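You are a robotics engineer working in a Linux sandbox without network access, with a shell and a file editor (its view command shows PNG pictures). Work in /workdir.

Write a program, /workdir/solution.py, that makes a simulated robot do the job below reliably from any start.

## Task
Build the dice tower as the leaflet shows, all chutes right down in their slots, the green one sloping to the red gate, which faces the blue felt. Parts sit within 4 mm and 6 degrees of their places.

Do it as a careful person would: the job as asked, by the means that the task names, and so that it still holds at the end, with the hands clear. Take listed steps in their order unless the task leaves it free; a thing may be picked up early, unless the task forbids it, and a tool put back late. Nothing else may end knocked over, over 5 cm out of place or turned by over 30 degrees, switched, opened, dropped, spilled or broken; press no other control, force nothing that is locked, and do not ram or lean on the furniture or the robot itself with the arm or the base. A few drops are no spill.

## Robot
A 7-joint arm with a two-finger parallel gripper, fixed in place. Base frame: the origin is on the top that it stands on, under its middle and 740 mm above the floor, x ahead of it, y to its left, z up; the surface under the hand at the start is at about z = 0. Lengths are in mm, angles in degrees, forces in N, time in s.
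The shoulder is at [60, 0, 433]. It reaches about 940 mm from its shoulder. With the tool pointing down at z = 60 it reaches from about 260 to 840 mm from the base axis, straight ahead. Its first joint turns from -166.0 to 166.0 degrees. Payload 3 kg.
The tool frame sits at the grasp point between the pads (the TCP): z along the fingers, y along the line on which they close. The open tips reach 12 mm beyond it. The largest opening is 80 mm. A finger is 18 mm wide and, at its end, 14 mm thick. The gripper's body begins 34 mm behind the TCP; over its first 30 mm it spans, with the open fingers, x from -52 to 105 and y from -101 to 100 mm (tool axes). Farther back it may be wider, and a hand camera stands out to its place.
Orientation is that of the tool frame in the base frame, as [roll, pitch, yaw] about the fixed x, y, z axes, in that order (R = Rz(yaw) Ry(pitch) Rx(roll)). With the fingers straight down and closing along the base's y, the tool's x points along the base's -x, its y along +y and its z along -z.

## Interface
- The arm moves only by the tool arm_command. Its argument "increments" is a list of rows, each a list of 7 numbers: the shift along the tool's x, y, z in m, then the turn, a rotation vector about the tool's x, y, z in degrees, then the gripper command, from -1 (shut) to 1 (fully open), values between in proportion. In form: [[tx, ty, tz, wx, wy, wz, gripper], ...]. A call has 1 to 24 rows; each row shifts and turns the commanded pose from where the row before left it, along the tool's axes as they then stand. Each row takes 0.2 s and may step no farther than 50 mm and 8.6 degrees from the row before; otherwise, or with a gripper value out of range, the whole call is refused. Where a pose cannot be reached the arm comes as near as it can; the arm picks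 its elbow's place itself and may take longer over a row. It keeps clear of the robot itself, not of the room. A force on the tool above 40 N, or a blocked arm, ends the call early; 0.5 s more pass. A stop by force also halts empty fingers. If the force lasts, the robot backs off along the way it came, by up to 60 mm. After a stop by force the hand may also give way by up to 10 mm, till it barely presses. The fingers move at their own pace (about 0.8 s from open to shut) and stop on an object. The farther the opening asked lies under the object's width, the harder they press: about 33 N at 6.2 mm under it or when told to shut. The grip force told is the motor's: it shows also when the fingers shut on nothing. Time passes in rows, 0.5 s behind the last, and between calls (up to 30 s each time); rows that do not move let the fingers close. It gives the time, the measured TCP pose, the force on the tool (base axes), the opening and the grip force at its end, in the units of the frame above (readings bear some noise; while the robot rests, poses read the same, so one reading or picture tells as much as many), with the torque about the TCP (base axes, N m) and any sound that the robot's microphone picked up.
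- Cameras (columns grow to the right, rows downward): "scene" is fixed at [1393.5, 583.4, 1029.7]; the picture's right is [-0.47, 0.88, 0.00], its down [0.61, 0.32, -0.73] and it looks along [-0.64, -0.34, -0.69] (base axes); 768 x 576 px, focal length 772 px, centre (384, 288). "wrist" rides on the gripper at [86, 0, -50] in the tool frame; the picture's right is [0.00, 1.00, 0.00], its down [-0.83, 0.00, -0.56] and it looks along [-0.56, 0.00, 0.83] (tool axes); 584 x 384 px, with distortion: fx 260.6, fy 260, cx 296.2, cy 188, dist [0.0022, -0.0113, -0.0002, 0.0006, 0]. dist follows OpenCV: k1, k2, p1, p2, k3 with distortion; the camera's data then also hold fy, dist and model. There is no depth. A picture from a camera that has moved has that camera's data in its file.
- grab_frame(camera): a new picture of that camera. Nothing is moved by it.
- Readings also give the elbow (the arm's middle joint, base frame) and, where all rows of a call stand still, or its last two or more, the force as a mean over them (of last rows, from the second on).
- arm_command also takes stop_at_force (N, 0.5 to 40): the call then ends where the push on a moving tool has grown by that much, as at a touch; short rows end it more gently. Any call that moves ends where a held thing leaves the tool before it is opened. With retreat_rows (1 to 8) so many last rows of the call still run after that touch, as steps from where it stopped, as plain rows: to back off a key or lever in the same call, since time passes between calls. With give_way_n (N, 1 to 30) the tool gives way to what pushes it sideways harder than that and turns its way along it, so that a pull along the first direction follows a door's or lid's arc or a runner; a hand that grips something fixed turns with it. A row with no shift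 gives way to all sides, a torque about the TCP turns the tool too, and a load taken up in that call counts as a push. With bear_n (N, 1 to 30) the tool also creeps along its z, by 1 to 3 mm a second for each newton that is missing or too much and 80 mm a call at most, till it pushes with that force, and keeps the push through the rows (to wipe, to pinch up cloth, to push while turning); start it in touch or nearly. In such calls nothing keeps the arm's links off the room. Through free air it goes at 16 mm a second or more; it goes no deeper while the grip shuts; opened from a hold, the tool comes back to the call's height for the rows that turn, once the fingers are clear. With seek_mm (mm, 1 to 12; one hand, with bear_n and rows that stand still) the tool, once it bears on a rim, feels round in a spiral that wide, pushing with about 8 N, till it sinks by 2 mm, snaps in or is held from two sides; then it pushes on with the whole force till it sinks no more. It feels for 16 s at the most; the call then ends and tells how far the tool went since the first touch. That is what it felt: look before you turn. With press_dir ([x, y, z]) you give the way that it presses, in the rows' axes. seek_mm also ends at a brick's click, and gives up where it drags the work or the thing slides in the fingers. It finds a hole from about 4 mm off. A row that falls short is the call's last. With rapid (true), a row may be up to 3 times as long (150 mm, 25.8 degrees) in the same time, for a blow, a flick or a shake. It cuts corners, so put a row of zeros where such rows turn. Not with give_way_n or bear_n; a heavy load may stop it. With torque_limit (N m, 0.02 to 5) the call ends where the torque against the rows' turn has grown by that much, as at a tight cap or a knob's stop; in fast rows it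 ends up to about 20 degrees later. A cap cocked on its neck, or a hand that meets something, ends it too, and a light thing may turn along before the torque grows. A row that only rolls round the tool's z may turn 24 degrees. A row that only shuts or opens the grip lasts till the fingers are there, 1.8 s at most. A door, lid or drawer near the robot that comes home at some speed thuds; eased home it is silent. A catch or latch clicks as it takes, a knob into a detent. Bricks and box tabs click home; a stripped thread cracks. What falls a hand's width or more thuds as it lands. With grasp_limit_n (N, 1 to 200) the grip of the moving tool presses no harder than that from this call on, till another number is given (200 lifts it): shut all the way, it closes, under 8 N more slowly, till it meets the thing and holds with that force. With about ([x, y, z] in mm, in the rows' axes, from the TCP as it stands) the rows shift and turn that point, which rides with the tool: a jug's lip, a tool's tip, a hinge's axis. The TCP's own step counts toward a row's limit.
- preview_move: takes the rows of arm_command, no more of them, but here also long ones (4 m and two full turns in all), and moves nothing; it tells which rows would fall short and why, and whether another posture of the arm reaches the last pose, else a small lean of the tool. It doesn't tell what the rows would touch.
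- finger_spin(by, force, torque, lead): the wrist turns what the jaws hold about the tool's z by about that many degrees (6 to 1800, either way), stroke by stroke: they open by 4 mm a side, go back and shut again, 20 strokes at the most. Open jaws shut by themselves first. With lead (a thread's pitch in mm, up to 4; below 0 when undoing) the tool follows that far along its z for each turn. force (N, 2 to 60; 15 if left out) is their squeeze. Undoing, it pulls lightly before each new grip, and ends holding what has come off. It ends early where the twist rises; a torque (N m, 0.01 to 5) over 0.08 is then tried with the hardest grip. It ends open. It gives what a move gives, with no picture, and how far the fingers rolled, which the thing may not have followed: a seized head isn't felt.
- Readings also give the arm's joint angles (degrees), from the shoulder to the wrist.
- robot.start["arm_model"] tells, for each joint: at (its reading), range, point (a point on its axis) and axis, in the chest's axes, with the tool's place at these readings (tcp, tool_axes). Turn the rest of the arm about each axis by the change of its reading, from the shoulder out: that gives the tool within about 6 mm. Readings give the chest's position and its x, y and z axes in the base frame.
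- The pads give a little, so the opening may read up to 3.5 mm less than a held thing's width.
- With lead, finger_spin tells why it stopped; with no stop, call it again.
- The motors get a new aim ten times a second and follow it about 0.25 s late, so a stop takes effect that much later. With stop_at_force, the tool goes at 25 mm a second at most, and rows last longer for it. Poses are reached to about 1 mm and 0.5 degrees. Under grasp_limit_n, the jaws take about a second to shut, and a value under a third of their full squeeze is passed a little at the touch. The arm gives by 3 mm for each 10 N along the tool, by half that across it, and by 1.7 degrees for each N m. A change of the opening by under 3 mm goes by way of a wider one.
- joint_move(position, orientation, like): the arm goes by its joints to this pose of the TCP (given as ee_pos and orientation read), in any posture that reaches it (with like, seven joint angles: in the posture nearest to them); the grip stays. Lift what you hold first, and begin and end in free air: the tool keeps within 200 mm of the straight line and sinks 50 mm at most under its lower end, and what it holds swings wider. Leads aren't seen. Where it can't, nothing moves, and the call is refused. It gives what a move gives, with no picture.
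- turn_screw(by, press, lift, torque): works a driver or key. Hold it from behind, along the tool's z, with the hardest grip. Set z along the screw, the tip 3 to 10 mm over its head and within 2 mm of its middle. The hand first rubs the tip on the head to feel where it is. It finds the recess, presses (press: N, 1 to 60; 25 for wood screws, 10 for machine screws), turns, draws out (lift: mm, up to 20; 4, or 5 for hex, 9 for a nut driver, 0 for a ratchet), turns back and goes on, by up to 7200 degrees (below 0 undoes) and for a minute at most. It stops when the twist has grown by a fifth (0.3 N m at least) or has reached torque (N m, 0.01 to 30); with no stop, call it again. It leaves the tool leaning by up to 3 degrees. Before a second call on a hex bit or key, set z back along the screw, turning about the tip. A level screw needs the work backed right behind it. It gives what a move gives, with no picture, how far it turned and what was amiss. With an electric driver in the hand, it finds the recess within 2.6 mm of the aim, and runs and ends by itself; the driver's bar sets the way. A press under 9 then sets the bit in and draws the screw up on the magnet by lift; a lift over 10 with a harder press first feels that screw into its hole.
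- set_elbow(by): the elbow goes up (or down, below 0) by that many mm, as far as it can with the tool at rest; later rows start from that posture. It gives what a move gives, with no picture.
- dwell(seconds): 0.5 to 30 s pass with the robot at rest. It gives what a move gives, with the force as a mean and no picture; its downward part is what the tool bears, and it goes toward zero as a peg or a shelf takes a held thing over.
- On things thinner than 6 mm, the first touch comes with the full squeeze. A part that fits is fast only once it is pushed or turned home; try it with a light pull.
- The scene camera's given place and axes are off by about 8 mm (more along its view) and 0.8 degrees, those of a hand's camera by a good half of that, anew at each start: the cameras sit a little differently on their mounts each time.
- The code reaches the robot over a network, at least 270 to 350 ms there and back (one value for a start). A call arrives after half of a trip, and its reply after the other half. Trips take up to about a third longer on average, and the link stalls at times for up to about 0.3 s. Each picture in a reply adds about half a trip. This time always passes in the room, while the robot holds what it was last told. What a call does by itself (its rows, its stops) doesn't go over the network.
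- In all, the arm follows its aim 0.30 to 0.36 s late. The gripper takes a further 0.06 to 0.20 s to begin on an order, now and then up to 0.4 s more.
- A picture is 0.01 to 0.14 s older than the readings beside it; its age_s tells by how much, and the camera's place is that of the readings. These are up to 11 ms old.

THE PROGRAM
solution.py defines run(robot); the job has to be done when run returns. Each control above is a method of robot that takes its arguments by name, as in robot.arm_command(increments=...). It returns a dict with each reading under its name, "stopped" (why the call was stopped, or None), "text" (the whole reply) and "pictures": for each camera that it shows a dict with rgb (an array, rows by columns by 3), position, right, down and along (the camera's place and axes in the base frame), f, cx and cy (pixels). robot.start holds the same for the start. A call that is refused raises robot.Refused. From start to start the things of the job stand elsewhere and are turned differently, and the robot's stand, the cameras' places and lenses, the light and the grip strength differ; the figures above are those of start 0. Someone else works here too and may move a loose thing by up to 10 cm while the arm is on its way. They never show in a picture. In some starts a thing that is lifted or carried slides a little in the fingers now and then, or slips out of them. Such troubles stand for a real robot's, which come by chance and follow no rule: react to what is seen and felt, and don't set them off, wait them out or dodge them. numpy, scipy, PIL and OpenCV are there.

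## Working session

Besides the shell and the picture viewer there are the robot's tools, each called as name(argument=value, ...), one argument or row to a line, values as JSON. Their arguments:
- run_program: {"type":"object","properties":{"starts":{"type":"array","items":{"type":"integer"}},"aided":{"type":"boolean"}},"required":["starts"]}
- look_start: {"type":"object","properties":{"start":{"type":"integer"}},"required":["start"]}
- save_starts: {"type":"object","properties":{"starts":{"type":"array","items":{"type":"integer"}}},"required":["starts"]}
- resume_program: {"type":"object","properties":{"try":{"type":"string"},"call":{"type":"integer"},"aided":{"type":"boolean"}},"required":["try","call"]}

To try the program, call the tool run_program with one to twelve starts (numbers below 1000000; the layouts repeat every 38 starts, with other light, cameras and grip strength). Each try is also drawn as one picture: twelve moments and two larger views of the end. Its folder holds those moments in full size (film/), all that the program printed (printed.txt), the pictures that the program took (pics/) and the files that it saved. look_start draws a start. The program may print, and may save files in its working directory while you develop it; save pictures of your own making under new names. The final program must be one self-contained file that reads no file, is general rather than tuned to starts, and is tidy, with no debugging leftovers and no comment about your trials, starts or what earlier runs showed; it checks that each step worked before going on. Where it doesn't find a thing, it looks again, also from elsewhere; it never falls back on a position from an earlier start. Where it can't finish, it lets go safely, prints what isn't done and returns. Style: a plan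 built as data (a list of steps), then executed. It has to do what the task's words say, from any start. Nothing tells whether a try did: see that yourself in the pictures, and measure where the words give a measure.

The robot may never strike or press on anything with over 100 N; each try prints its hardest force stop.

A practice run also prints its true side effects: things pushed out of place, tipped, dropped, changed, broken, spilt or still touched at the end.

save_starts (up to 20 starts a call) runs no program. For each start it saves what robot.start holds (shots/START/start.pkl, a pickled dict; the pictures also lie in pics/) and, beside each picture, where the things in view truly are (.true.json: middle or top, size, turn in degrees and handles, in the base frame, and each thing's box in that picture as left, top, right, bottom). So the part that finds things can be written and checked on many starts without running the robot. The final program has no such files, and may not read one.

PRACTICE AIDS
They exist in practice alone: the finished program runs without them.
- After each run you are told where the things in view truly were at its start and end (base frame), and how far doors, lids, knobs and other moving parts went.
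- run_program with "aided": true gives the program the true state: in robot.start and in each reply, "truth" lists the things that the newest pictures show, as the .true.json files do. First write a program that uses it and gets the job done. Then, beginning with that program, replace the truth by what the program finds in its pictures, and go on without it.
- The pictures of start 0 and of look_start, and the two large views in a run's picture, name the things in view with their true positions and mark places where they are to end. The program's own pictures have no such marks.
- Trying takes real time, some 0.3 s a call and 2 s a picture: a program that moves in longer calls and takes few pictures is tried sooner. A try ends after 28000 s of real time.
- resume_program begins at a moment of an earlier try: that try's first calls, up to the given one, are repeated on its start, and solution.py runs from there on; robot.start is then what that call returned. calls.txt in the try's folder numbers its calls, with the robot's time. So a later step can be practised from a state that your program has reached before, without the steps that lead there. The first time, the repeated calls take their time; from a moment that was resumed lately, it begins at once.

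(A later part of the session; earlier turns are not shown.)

```bash
cd /workdir; ls; cat /tmp/bash_jobs.1000/bdf1d00fc5a4/rc 2>/dev/null; tail -n 60 sim_a.txt; echo ------; tail -n 60 sim_b.txt; wc -l src/*
```

```text
ba.py
ba2.py
ba3.py
cal1.py
cal2.py
col.py
cr.py
dev.py
dev_tail.py
e1.py
e1.txt
e2.py
e2.txt
e3.py
e4.py
e5.py
ease.py
ease2.py
ease3.py
ed.py
exp1.py
fit0.py
he13.npy
he24.npy
held.pkl
held_set.py
k.py
layouts.pkl
lib0.py
mk.sh
mont.py
pics
reach.py
rep.py
runs
shots
show.py
sim.py
sim_a.txt
sim_b.txt
solution.py
src
src_v1
src_v2
src_v3
start0
t1.py
t2.py
t_slide.py
t_spot.py
tab.py
top.py
top2.py
util.py
v
wf.py
 0 wall  73 over  -15 jr  4  |(9) |(2) |4  654 z323 j142 |2  659 z419 j173 |4  826 z319 j194 |2  270 z190 j 98 |2  533 z291 j124 |2  511 z263 j 91 |2  509 z412 j125 |2  380 z247 j 93 39s [0.0, [0.0, 0.0, 26.0], 0.86, 0.86]
 2 wall 140 over  -85 jr 10  |(8) |(1) |2  442 z293 j 52 |3  421 z294 j 91 |1  108 z163 j 48 |3  617 z354 j 88 |1  220 z231 j 42 |2  419 z284 j 88 |3  803 z290 j187 |2  318 z256 j 52 36s [0.0, [0.0, 0.0, 26.0], 0.83, 0.83]
 4 wall  89 over  -74 jr  6  |(8) |2  514 z339 j 69 |2  430 z347 j 64 |3  248 z190 j129 |2  426 z195 j 91 |2  398 z275 j 93 |2  343 z273 j 77 |3  429 z302 j 92 |2  472 z251 j160 41s [0.68, 0.68]
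 6 wall 109 over  -46 jr  7  |(8) |3  985 z581 j174 |2  654 z375 j106 |2  580 z362 j 78 |2  437 z190 j127 |1  353 z233 j 47 |3  608 z407 j 54 |2  615 z403 j 62 |2  444 z261 j 58 31s [0.42, 0.42]
 8 wall  94 over  -53 jr 16  |(8) |3  449 z312 j147 |2  584 z379 j120 |3  605 z306 j 92 |1  241 z190 j 56 |2  382 z281 j 94 |3  628 z408 j 80 |2  357 z240 j 67 |2  457 z238 j 53 32s [1.0, 1.0]
10 wall 119 over  -32 jr  6  |(8) |(1) |3  595 z293 j175 |2  507 z311 j131 |4  883 z307 j106 |1  256 z190 j 53 |2  507 z278 j 86 |2  522 z267 j 87 |2  520 z432 j 69 |2  346 z267 j 59 40s [0.0, [20.0, 0.0, 0.0], 0.86, 0.86]
12 wall 117 over  -65 jr 11  |(8) |(1) |2  445 z316 j124 |2  608 z382 j124 |3  725 z318 j101 |2  283 z190 j 56 |2  533 z301 j 77 |3  667 z385 j107 |2  283 z311 j 62 |2  435 z261 j 58 36s [0.0, [0.0, 0.0, -40.0], 0.91, 0.91]
14 wall 162 over  -85 jr 11  |(8) |2  505 z330 j114 |2  421 z316 j110 |1  227 z163 j 56 |2  505 z293 j 64 |1  284 z231 j 68 |2  308 z297 j 52 |3  615 z380 j101 |2  457 z263 j 59 24s [1.0, 1.0]
16 wall 106 over   -2 jr  4  |(9) |2  588 z304 j 96 |2  584 z347 j 77 |2  307 z244 j 74 |3  695 z304 j132 |1  214 z232 j 47 |2  363 z276 j 78 |3  712 z282 j103 |2  310 z259 j 49 39s [0.9, 0.9]
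18 wall 106 over   51 jr  4  |(10) |2  499 z329 j 98 |3  655 z400 j104 |4  550 z230 j186 |2  281 z190 j 94 |2  361 z231 j 92 |3  659 z408 j 96 |2  405 z298 j 48 |2  367 z263 j 55 34s [1.0, 1.0]
20 wall 111 over   22 jr 12  |(8) |2  401 z293 j 45 |3  605 z398 j 72 |3  445 z216 j126 |3  386 z243 j102 |1  278 z231 j 81 |3  486 z325 j100 |2  731 z481 j 52 |2  373 z258 j 45 27s [1.0, 1.0]
22 wall 122 over  -40 jr 10  |(8) |(1) |1  468 z252 j 68 |1  389 z275 j 76 |1  199 z163 j 45 |2  460 z203 j 96 |2  414 z278 j 99 |2  332 z275 j 74 |3  746 z348 j128 |2  422 z237 j 94 32s [0.0, [0.0, 20.0, -13.0], 0.88, 0.88]
24 wall  87 over   23 jr  9  |(8) |2  401 z323 j 59 |3  664 z402 j 90 |4  569 z173 j122 |3  338 z226 j136 |1  278 z231 j 78 |3  474 z272 j 85 |2  728 z480 j 58 |2  422 z256 j 96 33s [1.0, 1.0]
26 wall  97 over -130 jr  5  |(8) |4  574 z293 j173 |2  603 z420 j163 |3  825 z400 j152 |1  239 z190 j 67 |2  493 z270 j109 |2  507 z268 j 85 |2  510 z412 j 96 |2  438 z262 j 86 41s [1.0, 1.0]
28 wall 110 over   62 jr  6  |(8) |(1) |2  572 z298 j152 |3 1172 z581 j212 |2  680 z328 j140 |2  276 z190 j 68 |2  542 z283 j123 |2  459 z292 j 96 |2  581 z431 j 84 |2  333 z247 j 38 36s [0.0, [0.0, 0.0, 13.0], 1.0, 1.0]
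30 wall 120 over  -93 jr 11  |(8) |(1) |3  508 z313 j203 |2  489 z327 j152 |2  737 z345 j 96 |2  255 z190 j 68 |2  484 z284 j110 |3  627 z372 j 97 |2  292 z309 j 97 |2  419 z239 j 56 31s [0.0, [40.0, -20.0, -13.0], 0.59, 0.59]
32 wall 117 over  -31 jr  9  |(8) |1  511 z256 j112 |1  391 z264 j 97 |3  550 z337 j131 |2  305 z190 j 77 |2  452 z279 j 88 |2  372 z307 j 69 |2  813 z480 j118 |2  462 z256 j 99 26s [1.0, 1.0]
34 wall 146 over -117 jr 11  |(8) |2  399 z287 j 91 |2  391 z315 j 84 |2  196 z163 j 48 |3  527 z303 j 79 |1  214 z231 j 56 |2  312 z296 j 68 |3  677 z373 j 83 |2  471 z237 j 56 23s [1.0, 1.0]
------
 1 wall 141 over -108 jr 15  |(8) |(1) |2  444 z298 j129 |2  401 z292 j 98 |2  351 z250 j 76 |2  465 z278 j104 |1  300 z231 j 64 |2  392 z333 j 76 |3  693 z400 j117 |2  494 z260 j 53 24s [0.0, [0.0, 0.0, 13.0], 0.83, 0.83]
 3 wall  96 over  -66 jr 13  |(10) |(1) |2  547 z293 j169 |2  531 z293 j170 |3  681 z317 j135 |1  261 z190 j 48 |2  477 z275 j 82 |2  548 z263 j 83 |2  298 z283 j 71 |2  403 z267 j 73 30s [0.0, [0.0, 0.0, 26.0], 1.0, 1.0]
 5 wall  98 over  -28 jr  6  |(9) |2  506 z274 j133 |2  535 z330 j 96 |4  734 z312 j145 |3  404 z190 j119 |2  487 z299 j122 |2  448 z281 j 57 |3  389 z309 j 60 |2  377 z238 j 69 31s [1.0, 1.0]
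 7 wall 182 over -119 jr 12  |(8) |(1) |3  443 z313 j 97 |2  376 z289 j 90 |2  143 z163 j 64 |2  473 z190 j 96 |1  261 z231 j 76 |2  340 z296 j 72 |2  766 z482 j 92 |2  538 z264 j 65 30s [0.0, [0.0, 0.0, -13.0], 1.0, 1.0]
 9 wall  87 over   15 jr  7  |(10) |2  517 z324 j 96 |2  470 z304 j103 |5  784 z306 j130 |1  294 z190 j 59 |2  539 z315 j 91 |2  469 z283 j 62 |2  527 z413 j 87 |2  315 z262 j 67 34s [1.0, 1.0]
11 wall 105 over -103 jr 10  |(8) |2  531 z293 j181 |2  498 z293 j204 |3  671 z325 j114 |1  251 z190 j 53 |2  465 z282 j 71 |2  537 z289 j101 |2  355 z284 j 78 |2  326 z262 j 63 30s [0.78, 0.78]
13 wall 123 over -120 jr 11  |(8) |(1) |2  539 z345 j124 |2  479 z332 j128 |2  449 z253 j 93 |2  304 z190 j 52 |1  434 z261 j 93 |2  448 z353 j 57 |3  474 z309 j 62 |2  434 z261 j 56 33s [0.0, [40.0, 0.0, 13.0], 1.0, 1.0]
15 wall  96 over  100 jr  6  |(10) |2  562 z286 j103 |4 1151 z438 j182 |5  825 z307 j163 |2  303 z190 j 78 |2  618 z325 j100 |2  443 z285 j 81 |2  496 z430 j 72 |2  411 z257 j 89 33s [1.0, 1.0]
17 wall  74 over  -58 jr  3  |(9) |2  444 z331 j 89 |2  525 z313 j 90 |3  374 z163 j 86 |4  662 z190 j162 |1  211 z231 j 59 |3  505 z307 j100 |3  642 z325 j 87 |2  506 z261 j100 33s [1.0, 1.0]
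19 wall  61 over   31 jr  9  |(10) |(1) |4  510 z293 j 91 |3  786 z409 j127 |4  573 z208 j138 |2  375 z222 j 66 |2  367 z231 j100 |3  592 z400 j102 |2  661 z482 j 53 |2  338 z249 j 84 37s [0.0, [0.0, 0.0, -26.0], 1.0, 1.0]
21 wall 120 over  -82 jr 10  |(9) |2  447 z311 j113 |2  374 z304 j 96 |2  293 z168 j 95 |1  261 z190 j 45 |1  386 z264 j 91 |2  355 z298 j 51 |4  983 z422 j156 |2  505 z261 j 50 25s [1.0, 1.0]
23 wall 134 over -129 jr 10  |(9) |(2) |2  477 z334 j 99 |2  352 z320 j 80 |2  492 z346 j 98 |2  407 z278 j 83 |1  274 z231 j 88 |2  318 z297 j 72 |2  704 z437 j117 |2  531 z262 j 60 29s [0.0, [60.0, 0.0, 26.0], 1.0, 1.0]
25 wall 138 over  -63 jr 12  |(9) |3  426 z305 j144 |2  607 z403 j113 |3  695 z364 j 90 |2  290 z193 j 68 |3  538 z270 j 80 |3  559 z298 j 50 |2  463 z312 j 65 |2  516 z260 j 58 27s [1.0, 1.0]
27 wall  93 over   25 jr 12  |(8) |(1) |2  363 z327 j100 |3  449 z304 j101 |3  753 z334 j102 |2  230 z190 j 50 |3  434 z271 j 55 |3  539 z299 j 60 |2  417 z313 j 71 |2  491 z236 j 63 28s [0.0, [0.0, 0.0, 26.0], 1.0, 1.0]
29 wall 151 over  -88 jr 10  |(9) |3  594 z293 j162 |3  538 z304 j154 |3  735 z334 j131 |1  265 z190 j 61 |2  506 z267 j 96 |2  532 z266 j 80 |2  267 z309 j 71 |2  426 z237 j 87 35s [1.0, 1.0]
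31 wall  89 over   15 jr  3  |(9) |(1) |2  338 z302 j 84 |2  651 z417 j 88 |2  541 z358 j 78 |2  406 z266 j 78 |2  515 z258 j 83 |3  580 z323 j104 |3  976 z549 j123 |2  590 z261 j 62 34s [0.0, [0.0, 0.0, 13.0], 1.0, 1.0]
33 wall  72 over   57 jr  4  |(10) |(2) |5  634 z295 j154 |3 1080 z401 j158 |4  801 z307 j194 |1  219 z190 j 56 |2  504 z274 j122 |2  632 z272 j138 |2  301 z287 j 73 |2  457 z263 j172 40s [0.0, [0.0, 0.0, 26.0], 1.0, 1.0]
35 wall 172 over   88 jr  7  |(8) |2  679 z338 j112 |3  708 z318 j153 |1  124 z163 j 64 |3  578 z344 j 98 |1  245 z231 j 56 |2  391 z280 j115 |2  841 z380 j123 |2  521 z253 j113 38s [0.68, 0.68]
37 wall  84 over  -45 jr  9  |(8) |2  419 z293 j 45 |3  475 z322 j 70 |3  323 z163 j 75 |3  655 z295 j109 |1  196 z231 j 52 |2  338 z276 j 71 |3  644 z328 j 80 |2  521 z244 j148 32s [1.0, 1.0]
   98 src/a_geom.py
  107 src/b_kin.py
  153 src/c_plan.py
  150 src/d_kit.py
  367 src/e_vision.py
   95 src/f_hand.py
  269 src/g_room.py
  522 src/h_build.py
 1761 total
```

```bash
cd /workdir; cat src/a_geom.py src/b_kin.py src/c_plan.py src/d_kit.py
```

```text
"""Builds the dice tower: side walls, three chutes, end walls, crown.

Lengths are in mm, angles in degrees, forces in N. Poses are 4 x 4 matrices in the base frame.
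"""
import itertools
from collections import namedtuple

import cv2
import numpy as np
from scipy.optimize import least_squares
from scipy.sparse.csgraph import dijkstra
from scipy.spatial.transform import Rotation

# ------------------------------------------------------------------------------------ poses

X, Y, Z = np.eye(3)


def shift(x=0.0, y=0.0, z=0.0):
    pose = np.eye(4)
    pose[:3, 3] = x, y, z
    return pose


def spin(axis, angle):
    """Rotation matrices about a coordinate axis (0, 1 or 2), for any array of angles."""
    angle = np.radians(angle)
    out = np.zeros(np.shape(angle) + (3, 3))
    i, j = (axis + 1) % 3, (axis + 2) % 3
    out[..., axis, axis] = 1
    out[..., i, i] = out[..., j, j] = np.cos(angle)
    out[..., j, i] = np.sin(angle)
    out[..., i, j] = -np.sin(angle)
    return out


def frame(rotation, position=(0, 0, 0)):
    pose = np.eye(4)
    pose[:3, :3], pose[:3, 3] = rotation, position
    return pose


def rx(angle):
    return frame(spin(0, angle))


def ry(angle):
    return frame(spin(1, angle))


def rz(angle):
    return frame(spin(2, angle))


def inv(pose):
    return frame(pose[:3, :3].T, -pose[:3, :3].T @ pose[:3, 3])


def apply(pose, points):
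    return np.asarray(points, float) @ pose[:3, :3].T + pose[:3, 3]


def twist(vector):
    """The pose of a shift (first three numbers) and a rotation vector (last three)."""
    return frame(Rotation.from_rotvec(vector[3:], degrees=True).as_matrix(), vector[:3])


def untwist(pose):
    return np.r_[pose[:3, 3], Rotation.from_matrix(pose[:3, :3]).as_rotvec(degrees=True)]


def gap(a, b):
    """Distance and angle between two poses."""
    d = untwist(inv(a) @ b)
    return np.linalg.norm(d[:3]), np.linalg.norm(d[3:])


def between(a, b, share):
    return a @ twist(untwist(inv(a) @ b) * share)


def heading(vector):
    return np.degrees(np.arctan2(vector[1], vector[0]))


def level(pose, height=0.0):
    """The nearest pose that stands upright at a height."""
    return shift(*pose[:2, 3], height) @ rz(heading(pose[:3, 0]))


def wrap(angle):
    return (angle + 180) % 360 - 180


def unit(vector):
    return vector / np.maximum(np.linalg.norm(vector, axis=-1, keepdims=True), 1e-9)


# ---------------------------------------------------------------------------------- the arm

SHOULDER = np.array([60.0, 0.0, 433.0])
UPPER_ARM = np.array([82.5, 0.0, 316.0])
FOREARM = np.array([-82.5, 0.0, 384.0])
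WRIST_TO_TCP = np.array([-88.0, 0.0, 207.0])
JOINT_AXES = (2, 1, 2, 1, 2, 1, 2)
LOW = np.array([-164.0, -99, -164, 27, -164, -33, -209])
HIGH = np.array([164.0, 99, 164, 174, 164, 179, 119])

# Balls (x, y, z, radius) that cover the links, each in the frame of its link.
UPPER_BALLS = np.array([[0, 0, 130, 66], [10, 0, 210, 66], [82, 55, 316, 62], [82, -55, 316, 62]], float)
ELBOW_BALLS = np.array([[-60, 0, 70, 64], [-82, 0, 140, 60]], float)
FORE_BALLS = np.array([[0, 40, -170, 50], [0, 78, -90, 42], [0, 75, 0, 54], [0, 0, 0, 56]], float)
WRIST_BALLS = np.array([[-88, 0, 35, 48], [-88, 0, -5, 50], [-88, 0, -45, 48], [-44, 0, 0, 50]], float)
HAND_BALLS = np.array(
    [[0, y, z, r] for y in range(-84, 85, 21) for z, r in ((-53, 19), (-75, 22), (-98, 24))]
    + [[-41, y, z, 13] for y in (-7, 7) for z in (-57, -77)]
    + [[92, 0, -66, 20], [65, 0, -85, 10], [42, 0, -93, 10], [0, 0, -137, 47],
       [-18, -68, -137, 26], [18, -68, -137, 26], [0, 75, -127, 14]], float)


def chain(q):
    """Rotation and origin of the upper arm, forearm, wrist, tool and elbow for joint angles (n, 7)."""
    turns = [spin(axis, q[:, i]) for i, axis in enumerate(JOINT_AXES)]
    upper = turns[0] @ turns[1] @ turns[2]
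    fore = upper @ turns[3]
    wrist = fore @ turns[4] @ turns[5]
    elbow_at = SHOULDER + upper @ UPPER_ARM
    wrist_at = elbow_at + fore @ FOREARM
    return ((upper, np.broadcast_to(SHOULDER, elbow_at.shape)), (fore @ turns[4], wrist_at),
            (wrist, wrist_at), (wrist @ turns[6], wrist_at + wrist @ WRIST_TO_TCP), (fore, elbow_at))


def tool_pose(q):
    rotation, position = chain(np.array([q], float))[3]
    return frame(rotation[0], position[0])


def postures(pose, step=4.0):
    """Joint angles (n, 7) that reach a tool pose, sampled along the last joint."""
    q7 = np.arange(LOW[6], HIGH[6], step)
    wrist = pose[:3, :3] @ spin(2, -q7)
    back = np.einsum("nji,nj->ni", wrist, SHOULDER - pose[:3, 3] + wrist @ WRIST_TO_TCP)
    a, b = np.linalg.norm(UPPER_ARM), np.linalg.norm(FOREARM)
    cosine = ((back ** 2).sum(1) - a * a - b * b) / (2 * a * b)
    bend = np.degrees(np.arctan2(UPPER_ARM[0], UPPER_ARM[2]) - np.arctan2(FOREARM[0], FOREARM[2]))
    q4 = bend + np.degrees(np.arccos(np.clip(cosine, -1, 1)))
    u = -FOREARM - spin(1, -q4) @ UPPER_ARM
    sine = -back[:, 1] / u[:, 0]
    keep = (np.abs(cosine) < 1) & (np.abs(sine) < 1)
    q7, q4, wrist, back, u, sine = (v[keep] for v in (q7, q4, wrist, back, u, sine))
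    found = []
    for q5 in (np.degrees(np.arcsin(sine)), wrap(180 - np.degrees(np.arcsin(sine)))):
        q6 = np.degrees(np.arctan2(u[:, 0] * np.cos(np.radians(q5)), u[:, 2]) - np.arctan2(back[:, 0], back[:, 2]))
        q6 = wrap(q6 - 73) + 73
        upper = wrist @ spin(1, -q6) @ spin(2, -q5) @ spin(1, -q4)
        q1 = np.degrees(np.arctan2(upper[:, 1, 2], upper[:, 0, 2]))
        q2 = np.degrees(np.arccos(np.clip(upper[:, 2, 2], -1, 1)))
        q3 = np.degrees(np.arctan2(upper[:, 2, 1], -upper[:, 2, 0]))
        found.append(np.stack([q1, q2, q3, q4, q5, q6, q7], 1))
        found.append(np.stack([wrap(q1 + 180), -q2, wrap(q3 + 180), q4, q5, q6, q7], 1))
    found = np.concatenate(found)
    return found[joint_room(found) > 0]


def joint_room(q):
    return np.minimum(q - LOW, HIGH - q).min(-1)


def track(q, pose, rounds=6):
    """Moves postures (n, 7) to a nearby tool pose by the least joint motion; also tells which arrive."""
    q = np.array(q, float)
    for _ in range(rounds):
        rotation, at = np.broadcast_to(np.eye(3), (len(q), 3, 3)), np.broadcast_to(SHOULDER, (len(q), 3))
        axes, points = [], []
        for i, axis in enumerate(JOINT_AXES):
            axes.append(rotation[:, :, axis])
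            points.append(at)
            rotation = rotation @ spin(axis, q[:, i])
            at = at + rotation @ {2: UPPER_ARM, 3: FOREARM, 5: WRIST_TO_TCP}.get(i, np.zeros(3))
        axes, points = np.stack(axes, 2), np.stack(points, 2)
        jacobian = np.concatenate([np.cross(axes, at[:, :, None] - points, axis=1) / 300, axes], 1)
        miss = np.concatenate([(pose[:3, 3] - at) / 300,
                               Rotation.from_matrix(pose[:3, :3] @ rotation.transpose(0, 2, 1)).as_rotvec()], 1)
        if np.abs(miss).max() < 1e-3:
            break
        gain = np.linalg.solve(jacobian @ jacobian.transpose(0, 2, 1) + 1e-4 * np.eye(6), miss[..., None])
        q += np.clip(np.degrees((jacobian.transpose(0, 2, 1) @ gain)[..., 0]), -20, 20)
    return q, np.abs(miss).max(1) < 4e-3


def place_balls(link, balls):
    rotation, at = link
    return np.einsum("nij,kj->nki", rotation, balls[:, :3]) + at[:, None]


def box_clearance(centres, radii, boxes):
    """Least distance of balls (n, k, 3) from boxes, each a pose and half sizes."""
    least = np.full(len(centres), 500.0)
    for pose, half in boxes:
        beyond = np.abs((centres - pose[:3, 3]) @ pose[:3, :3]) - half
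        distance = np.linalg.norm(np.maximum(beyond, 0), axis=2) + np.minimum(beyond.max(2), 0)
        least = np.minimum(least, (distance - radii).min(1))
    return least


# ------------------------------------------------------------------------- motion planning

TABLE = (shift(0, 0, -500), np.array([3000.0, 3000, 500]))
STAND = [(shift(-30, 50, 50), np.array([175.0, 175, 50])), (shift(-160, 175, 800), np.array([45.0, 45, 800]))]
COLUMN = (shift(45, 0, 250), np.array([85.0, 75, 250]))
NO_LOAD = np.zeros((0, 4))


def finger_balls(opening):
    """Balls that cover the fingers; the first two are their tips."""
    return np.array([[0, side * (opening / 2 + out), z, radius]
                     for out, z, radius in ((7, 2, 10), (14, -14, 11), (18, -28, 11)) for side in (-1, 1)], float)


def hand_clearance(tool, boxes, load):
    """Least room between the surroundings and the hand with its load, for tool rotations and positions."""
    balls = np.r_[HAND_BALLS, load]
    return box_clearance(place_balls(tool, balls), balls[:, 3], boxes + [TABLE, COLUMN] + STAND)


def arm_clearance(links, boxes, load):
    """Least room between the arm's links and the surroundings, the hand and its load."""
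    upper, fore, wrist, tool, elbow = links
    hand = np.r_[HAND_BALLS, load]
    arm = np.concatenate([place_balls(upper, UPPER_BALLS), place_balls(elbow, ELBOW_BALLS),
                          place_balls(fore, FORE_BALLS)], 1)
    radii = np.r_[UPPER_BALLS[:, 3], ELBOW_BALLS[:, 3], FORE_BALLS[:, 3]]
    own = np.linalg.norm(place_balls(tool, hand)[:, :, None] - arm[:, None, :-2], axis=3)
    return np.min([box_clearance(arm, radii, boxes + [TABLE] + STAND),
                   box_clearance(place_balls(wrist, WRIST_BALLS), WRIST_BALLS[:, 3], boxes + [TABLE, COLUMN] + STAND),
                   (own - hand[:, 3, None] - radii[:-2]).min((1, 2)) + 15, elbow[1][:, 2] - 330], 0)


def clearance(q, boxes, load):
    links = chain(q)
    return np.minimum(arm_clearance(links, boxes, load), hand_clearance(links[3], boxes, load))


def room_at(poses, boxes, load):
    poses = np.array(poses)
    return hand_clearance((poses[:, :3, :3], poses[:, :3, 3]), boxes, load).min()


def subdivide(path, mm, degrees):
    """The poses along a path at steps no larger than those given, without the first."""
    out = []
    for a, b in zip(path, path[1:]):
        distance, angle = gap(a, b)
        count = max(1, int(np.ceil(max(distance / mm, angle / degrees))))
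        out += [between(a, b, (i + 1) / count) for i in range(count)]
    return out


def rate(q, path, boxes, load):
    """How comfortably postures (n, 7) at a path's start get along it: 1 is easy, below 0 is not at all."""
    poses = [path[0]] + subdivide(path, 35, 10)
    ease = np.full(len(q), min(1.0, room_at(poses, boxes, load) / 6))
    for pose in poses:
        live = ease > 0
        if not live.any():
            break
        q = q.copy()
        moved, arrived = track(q[live], pose)
        arrived &= np.abs(moved - q[live]).max(1) < 30
        q[live] = moved
        here = np.minimum((joint_room(moved) - 1) / 18, (arm_clearance(chain(moved), boxes, load) - 10) / 20)
        ease[live] = np.minimum(ease[live], np.where(arrived, here, -1))
    return ease


def worth(ease):
    """Ease counts for much where it is scarce, and for little where there is enough."""
    return np.minimum(ease, 0.5) + 0.15 * ease


def usable_postures(path, boxes, load, step=4.0):
    """The postures in which a path can be begun, with the ease of each and a cost for how twisted it is."""
    q = postures(path[0], step)
    q = q[np.abs(q[:, 4]) < 125]
    ease = rate(q, path, boxes, load)
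    q, ease = q[ease > 0], ease[ease > 0]
    return q, ease, (q[:, 2] ** 2 + q[:, 4] ** 2) / 300 ** 2


def best_posture(paths, boxes, near, load, step=4.0):
    """Of some paths, the handiest one from a given posture: its worth, its index and the posture to begin it in."""
    options = [(-np.inf, None, None)]
    for index, path in enumerate(paths):
        q, ease, strain = usable_postures(path, boxes, load, step)
        options += zip(worth(ease) - strain - np.linalg.norm(q - near, axis=1) / 900, itertools.repeat(index), q)
    return max(options, key=lambda option: option[0])


def stopovers(start, goal, count):
    """Postures that may serve on the way between two others: above either, and scattered in between."""
    rng = np.random.default_rng(count)
    ends = []
    for q in (start, goal):
        pose = tool_pose(q)
        inward = unit((SHOULDER - pose[:3, 3]) * [1, 1, 0]) * np.clip((np.hypot(*pose[:2, 3]) - 500) / 300, -0.5, 1)
        lifted = [q]
        for height in (40, 90, 150, 220):
            moved, arrived = track([lifted[-1]], shift(*height * (Z + inward)) @ pose)
            lifted.append(moved[0] if arrived[0] else lifted[-1])
        ends.append(np.array(lifted[1:]))
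    a, b = (end[rng.integers(0, 4, count)] for end in ends)
    scattered = a + (b - a) * rng.uniform(0, 1, (count, 1)) + rng.normal(0, 1, (count, 7)) * np.linspace(
        0, count / 4, count)[:, None]
    return np.concatenate([*ends, scattered])


def route(start, goal, boxes, load, margin):
    """Postures that lead from one posture to another by straight joint paths, or None; the tool's way is kept short."""
    for count in (0, 60, 160):
        nodes = stopovers(start, goal, count) if count else np.zeros((0, 7))
        nodes = np.r_[[start, goal], nodes[joint_room(nodes) > 3]]
        room = clearance(nodes, boxes, load)
        keep = (room > np.minimum(margin, room[:2].min() + 5)) | (np.arange(len(nodes)) < 2)
        nodes, allowed = nodes[keep], np.minimum(margin, room[keep] - 3)
        at = chain(nodes)[3][1]
        midway = chain(((nodes[:, None] + nodes) / 2).reshape(-1, 7))[3][1].reshape(len(nodes), -1, 3)
        length = np.linalg.norm(midway - at, axis=2)
        cost = 0.5 + np.linalg.norm(nodes[:, None] - nodes, axis=2) / 150 + (length + length.T) / 200
        share, checked = np.linspace(0, 1, 40), set()
        for _ in range(400):
            total, before = dijkstra(cost, indices=1, return_predecessors=True)
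            if np.isinf(total[0]):
                break
            way = [0]
            while way[-1] != 1:
                way.append(before[way[-1]])
            for i, j in set(zip(way, way[1:])) - checked:
                need = np.minimum(margin, np.minimum(allowed[i] + 100 * share, allowed[j] + 100 * share[::-1]))
                if (clearance(nodes[i] + (nodes[j] - nodes[i]) * share[:, None], boxes, load) < need).any():
                    cost[i, j] = cost[j, i] = np.inf
                    break
                checked.add((i, j))
            else:
                return list(nodes[way[1:]])
    return None


def short_legs(start, goal):
    """Splits a straight joint path till the tool stays close to a straight line on each piece."""
    share = np.linspace(0, 1, 15)[:, None]
    at = chain(start + (goal - start) * share)[3][1]
    bow = np.linalg.norm(at - at[0] - (at[-1] - at[0]) * share, axis=1).max()
    if bow < 130 and at[:, 2].min() > min(at[0, 2], at[-1, 2]) - 25:
        return [goal]
    middle = (start + goal) / 2
    return short_legs(start, middle) + short_legs(middle, goal)


# ---------------------------------------------------------------------------------- the kit


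class Shape:
    """A solid made of prisms: its faces, which hide things, and points along its edges."""

    def __init__(self, *prisms, step=3.0):
        self.faces, samples = [], []
        for rings, pose, low, high, drawn in prisms:
            rings = [np.array(ring, float) for ring in rings]
            axis = pose[:3, 2]

            def lift(ring, height):
                return apply(pose, np.c_[ring, np.full(len(ring), height)])

            self.faces += [([lift(r, low) for r in rings], -axis), ([lift(r, high) for r in rings], axis)]
            for index, ring in enumerate(rings):
                along = np.roll(ring, -1, 0) - ring
                area = (ring[:, 0] * along[:, 1] - ring[:, 1] * along[:, 0]).sum()
                sense = np.sign(area) * (1 if index == 0 else -1)
                out = unit(np.c_[along[:, 1], -along[:, 0], np.zeros(len(ring))]) @ pose[:3, :3].T * sense
                bottom, top = lift(ring, low), lift(ring, high)
                for i in range(len(ring)):
                    j = (i + 1) % len(ring)
                    self.faces.append(([np.array([bottom[i], bottom[j], top[j], top[i]])], out[i]))
                    convex = np.cross(out[i], out[j]) @ axis * sense * np.linalg.det(pose[:3, :3]) > 0.5
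                    for kind, a, b, other in (("low", bottom[i], bottom[j], -axis), ("high", top[i], top[j], axis),
                                              ("rib" if convex else "fold", bottom[j], top[j], out[j])):
                        length = np.linalg.norm(b - a)
                        if kind in drawn and length > 3:
                            count = max(2, round((length - 1.5) / step))
                            samples += [(a + unit(b - a) * (0.75 + (k + 0.5) * (length - 1.5) / count), unit(b - a),
                                         out[i], other) for k in range(count)]
        self.points, self.tangents, self.first_normal, self.second_normal = \
            np.array(samples, float).reshape(-1, 4, 3).transpose(1, 0, 2)
        corners = np.concatenate([rings[0] for rings, _ in self.faces])
        self.middle, self.half = (corners.max(0) + corners.min(0)) / 2, np.ptp(corners, axis=0) / 2

    def hides(self, eye, points):
        """Which points the solid hides from an eye, all in the solid's frame."""
        rays = points - eye
        reach = np.linalg.norm(rays, axis=1)
        along = np.clip(((self.middle - eye) * rays).sum(1) / reach ** 2, 0, 1)
        near = np.flatnonzero(np.linalg.norm(eye + rays * along[:, None] - self.middle, axis=1)
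                              < np.linalg.norm(self.half))
        hidden = np.zeros(len(points), bool)
        for rings, normal in self.faces if len(near) else ():
            height = (eye - rings[0][0]) @ normal
            if height <= 0:
                continue
            depth = (rings[0][0] - points[near]) @ normal
            behind = near[depth > 0.05]
            if not len(behind):
                continue
            hits = eye + rays[behind] * (height / (height + depth[depth > 0.05]))[:, None]
            u, v = np.delete(np.arange(3), np.abs(normal).argmax())
            a, b = np.concatenate(rings), np.concatenate([np.roll(r, -1, 0) for r in rings])
            hu, hv = hits[:, u, None], hits[:, v, None]
            spans = (a[:, v] > hv) != (b[:, v] > hv)
            slope = (b[:, u] - a[:, u]) / np.where(a[:, v] == b[:, v], 1, b[:, v] - a[:, v])
            hidden[behind] |= (spans & (hu < a[:, u] + (hv - a[:, v]) * slope)).sum(1) % 2 == 1
        return hidden


def oblong(x0, x1, y0, y1):
    return [(x0, y0), (x1, y0), (x1, y1), (x0, y1)]


def slab(outline, low, high, *holes, drawn=("high",)):
    return [outline, *holes], np.eye(4), low, high, drawn


def inset(ring, depth):
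    ring = np.array(ring, float)
    after = unit(np.roll(ring, -1, 0) - ring)
    before = np.roll(after, 1, 0)
    sense = np.sign((ring[:, 0] * np.roll(ring[:, 1], -1) - ring[:, 1] * np.roll(ring[:, 0], -1)).sum())
    return ring + depth * sense * (before + after)[:, ::-1] * [-1, 1] / (1 + (before * after).sum(1))[:, None]


def plate(outline, *holes):
    """An upright plate, x along its width and z up from its foot; rounded edges make it look a little smaller."""
    return [inset(outline, 0.45), *holes], rx(90), -2.35, 2.35, ("low", "high", "rib")


def tee(width, foot_width, foot, height):
    w, f = width / 2, foot_width / 2
    return [(-w, height), (-w, foot), (-f, foot), (-f, 0), (f, 0), (f, foot), (w, foot), (w, height)]


WALL_HEIGHT, TAB, SKIRT = 174.0, 20.0, 10.0
WALL_OFFSET = 30.8                         # from the tower's axis to the middle of each wall
TOWER = shift(-55, 0, 8)                   # foot of the tower in the base's frame; x points to the felt
SLOT_WIDTH = 5.7
# The sloping slots of a side wall: x and z of the blind end, and the side that they open to.
SLOTS = {"low": (-0.6, 50.0, -1), "middle": (6.1, 101.9, 1), "top": (-6.1, 143.0, -1)}


def slot_frame(name):
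    """The blind end of a slot in its wall's frame: z up the slot, x across the wall's thickness."""
    x, z, side = SLOTS[name]
    return shift(x, 0, z) @ ry(45 * side) @ rz(90)


def slot_outline(name):
    """Corners of a slot from its lower lip to the top of its lead-in."""
    x, z, side = SLOTS[name]
    half, run = SLOT_WIDTH / 2 * np.sqrt(0.5), 28 - side * x
    return [(28 * side, z + run - 2 * half), (x + side * half, z - half), (x - side * half, z + half),
            (22 * side, z + run - 6 + 2 * half), (28 * side, z + run + 2 * half + 2)]


def side_wall_outline():
    corners = tee(56, 40, TAB, WALL_HEIGHT)
    return (corners[:1] + slot_outline("top")[::-1] + slot_outline("low")[::-1] + corners[1:7]
            + slot_outline("middle") + corners[7:])


def base_shape():
    cx, w = TOWER[0, 3], 3.15
    slots = [oblong(cx - 20.5, cx + 20.5, s * WALL_OFFSET - w, s * WALL_OFFSET + w) for s in (-1, 1)]
    slots += [oblong(cx + s * WALL_OFFSET - w, cx + s * WALL_OFFSET + w, -25.5, 25.5) for s in (-1, 1)]
    return Shape(slab(oblong(-104.7, 104.7, -49.7, 49.7), 0, 27.5, oblong(-10.2, 99.1, -44.1, 44.1), *slots), step=4)


def crown_shape():
    spans = ((-38.7, -27.6), (-12.8, 12.8), (27.6, 38.7))
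    outline = oblong(-38.7, 38.7, -38.7, 38.7)
    merlons = [slab(oblong(*sx, *sy), 20, 29.8, drawn=("high", "rib"))
               for sx, sy in itertools.product(spans, spans) if not sx == sy == spans[1]]
    return Shape(slab(outline, SKIRT, 19.8, oblong(-27.6, 27.6, -27.6, 27.6), drawn=("rib",)),
                 slab(outline, 0, SKIRT, oblong(-34, 34, -34, 34), drawn=("rib",)), *merlons, step=4)


GATE = [(-17, 20.5), (17, 20.5)] + [(17 * np.cos(a), 46 + 17 * np.sin(a)) for a in np.linspace(0, np.pi, 9)]
SIDE_WALL = Shape(plate(side_wall_outline()))
RED_WALL = Shape(plate(tee(66, 50, TAB, WALL_HEIGHT), GATE))
BLUE_WALL = Shape(plate(tee(66, 50, TAB, WALL_HEIGHT)))
LONG_CHUTE = Shape(plate(tee(74, 55, 34, 68)), step=2)
SHORT_CHUTE = Shape(plate(tee(74, 55, 14, 41)), step=2)
BASE = base_shape()
CROWN = crown_shape()
TRAY_FLOOR = 8.4
TRAY_RIM = slab(oblong(-125, 125, -130, 130), 0, 12, oblong(-120, 120, -125, 125))
CHUTE_TRAY = Shape(TRAY_RIM, slab(oblong(19, 91, -78, 88), 8, 18), slab(oblong(-87, -23, -78, 18), 8, 26), step=8)
WALL_TRAY = Shape(TRAY_RIM, slab(oblong(-92, -18, -78, 18), 8, 26), step=8)
BOARD = shift(0, -96, 0) @ rx(-27)          # the leaflet's sheet in the leaflet's frame
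LEAFLET = Shape(([oblong(-210, 210, 0, 297)], BOARD @ rx(90), -3, 0, ("high",)), step=12)
```

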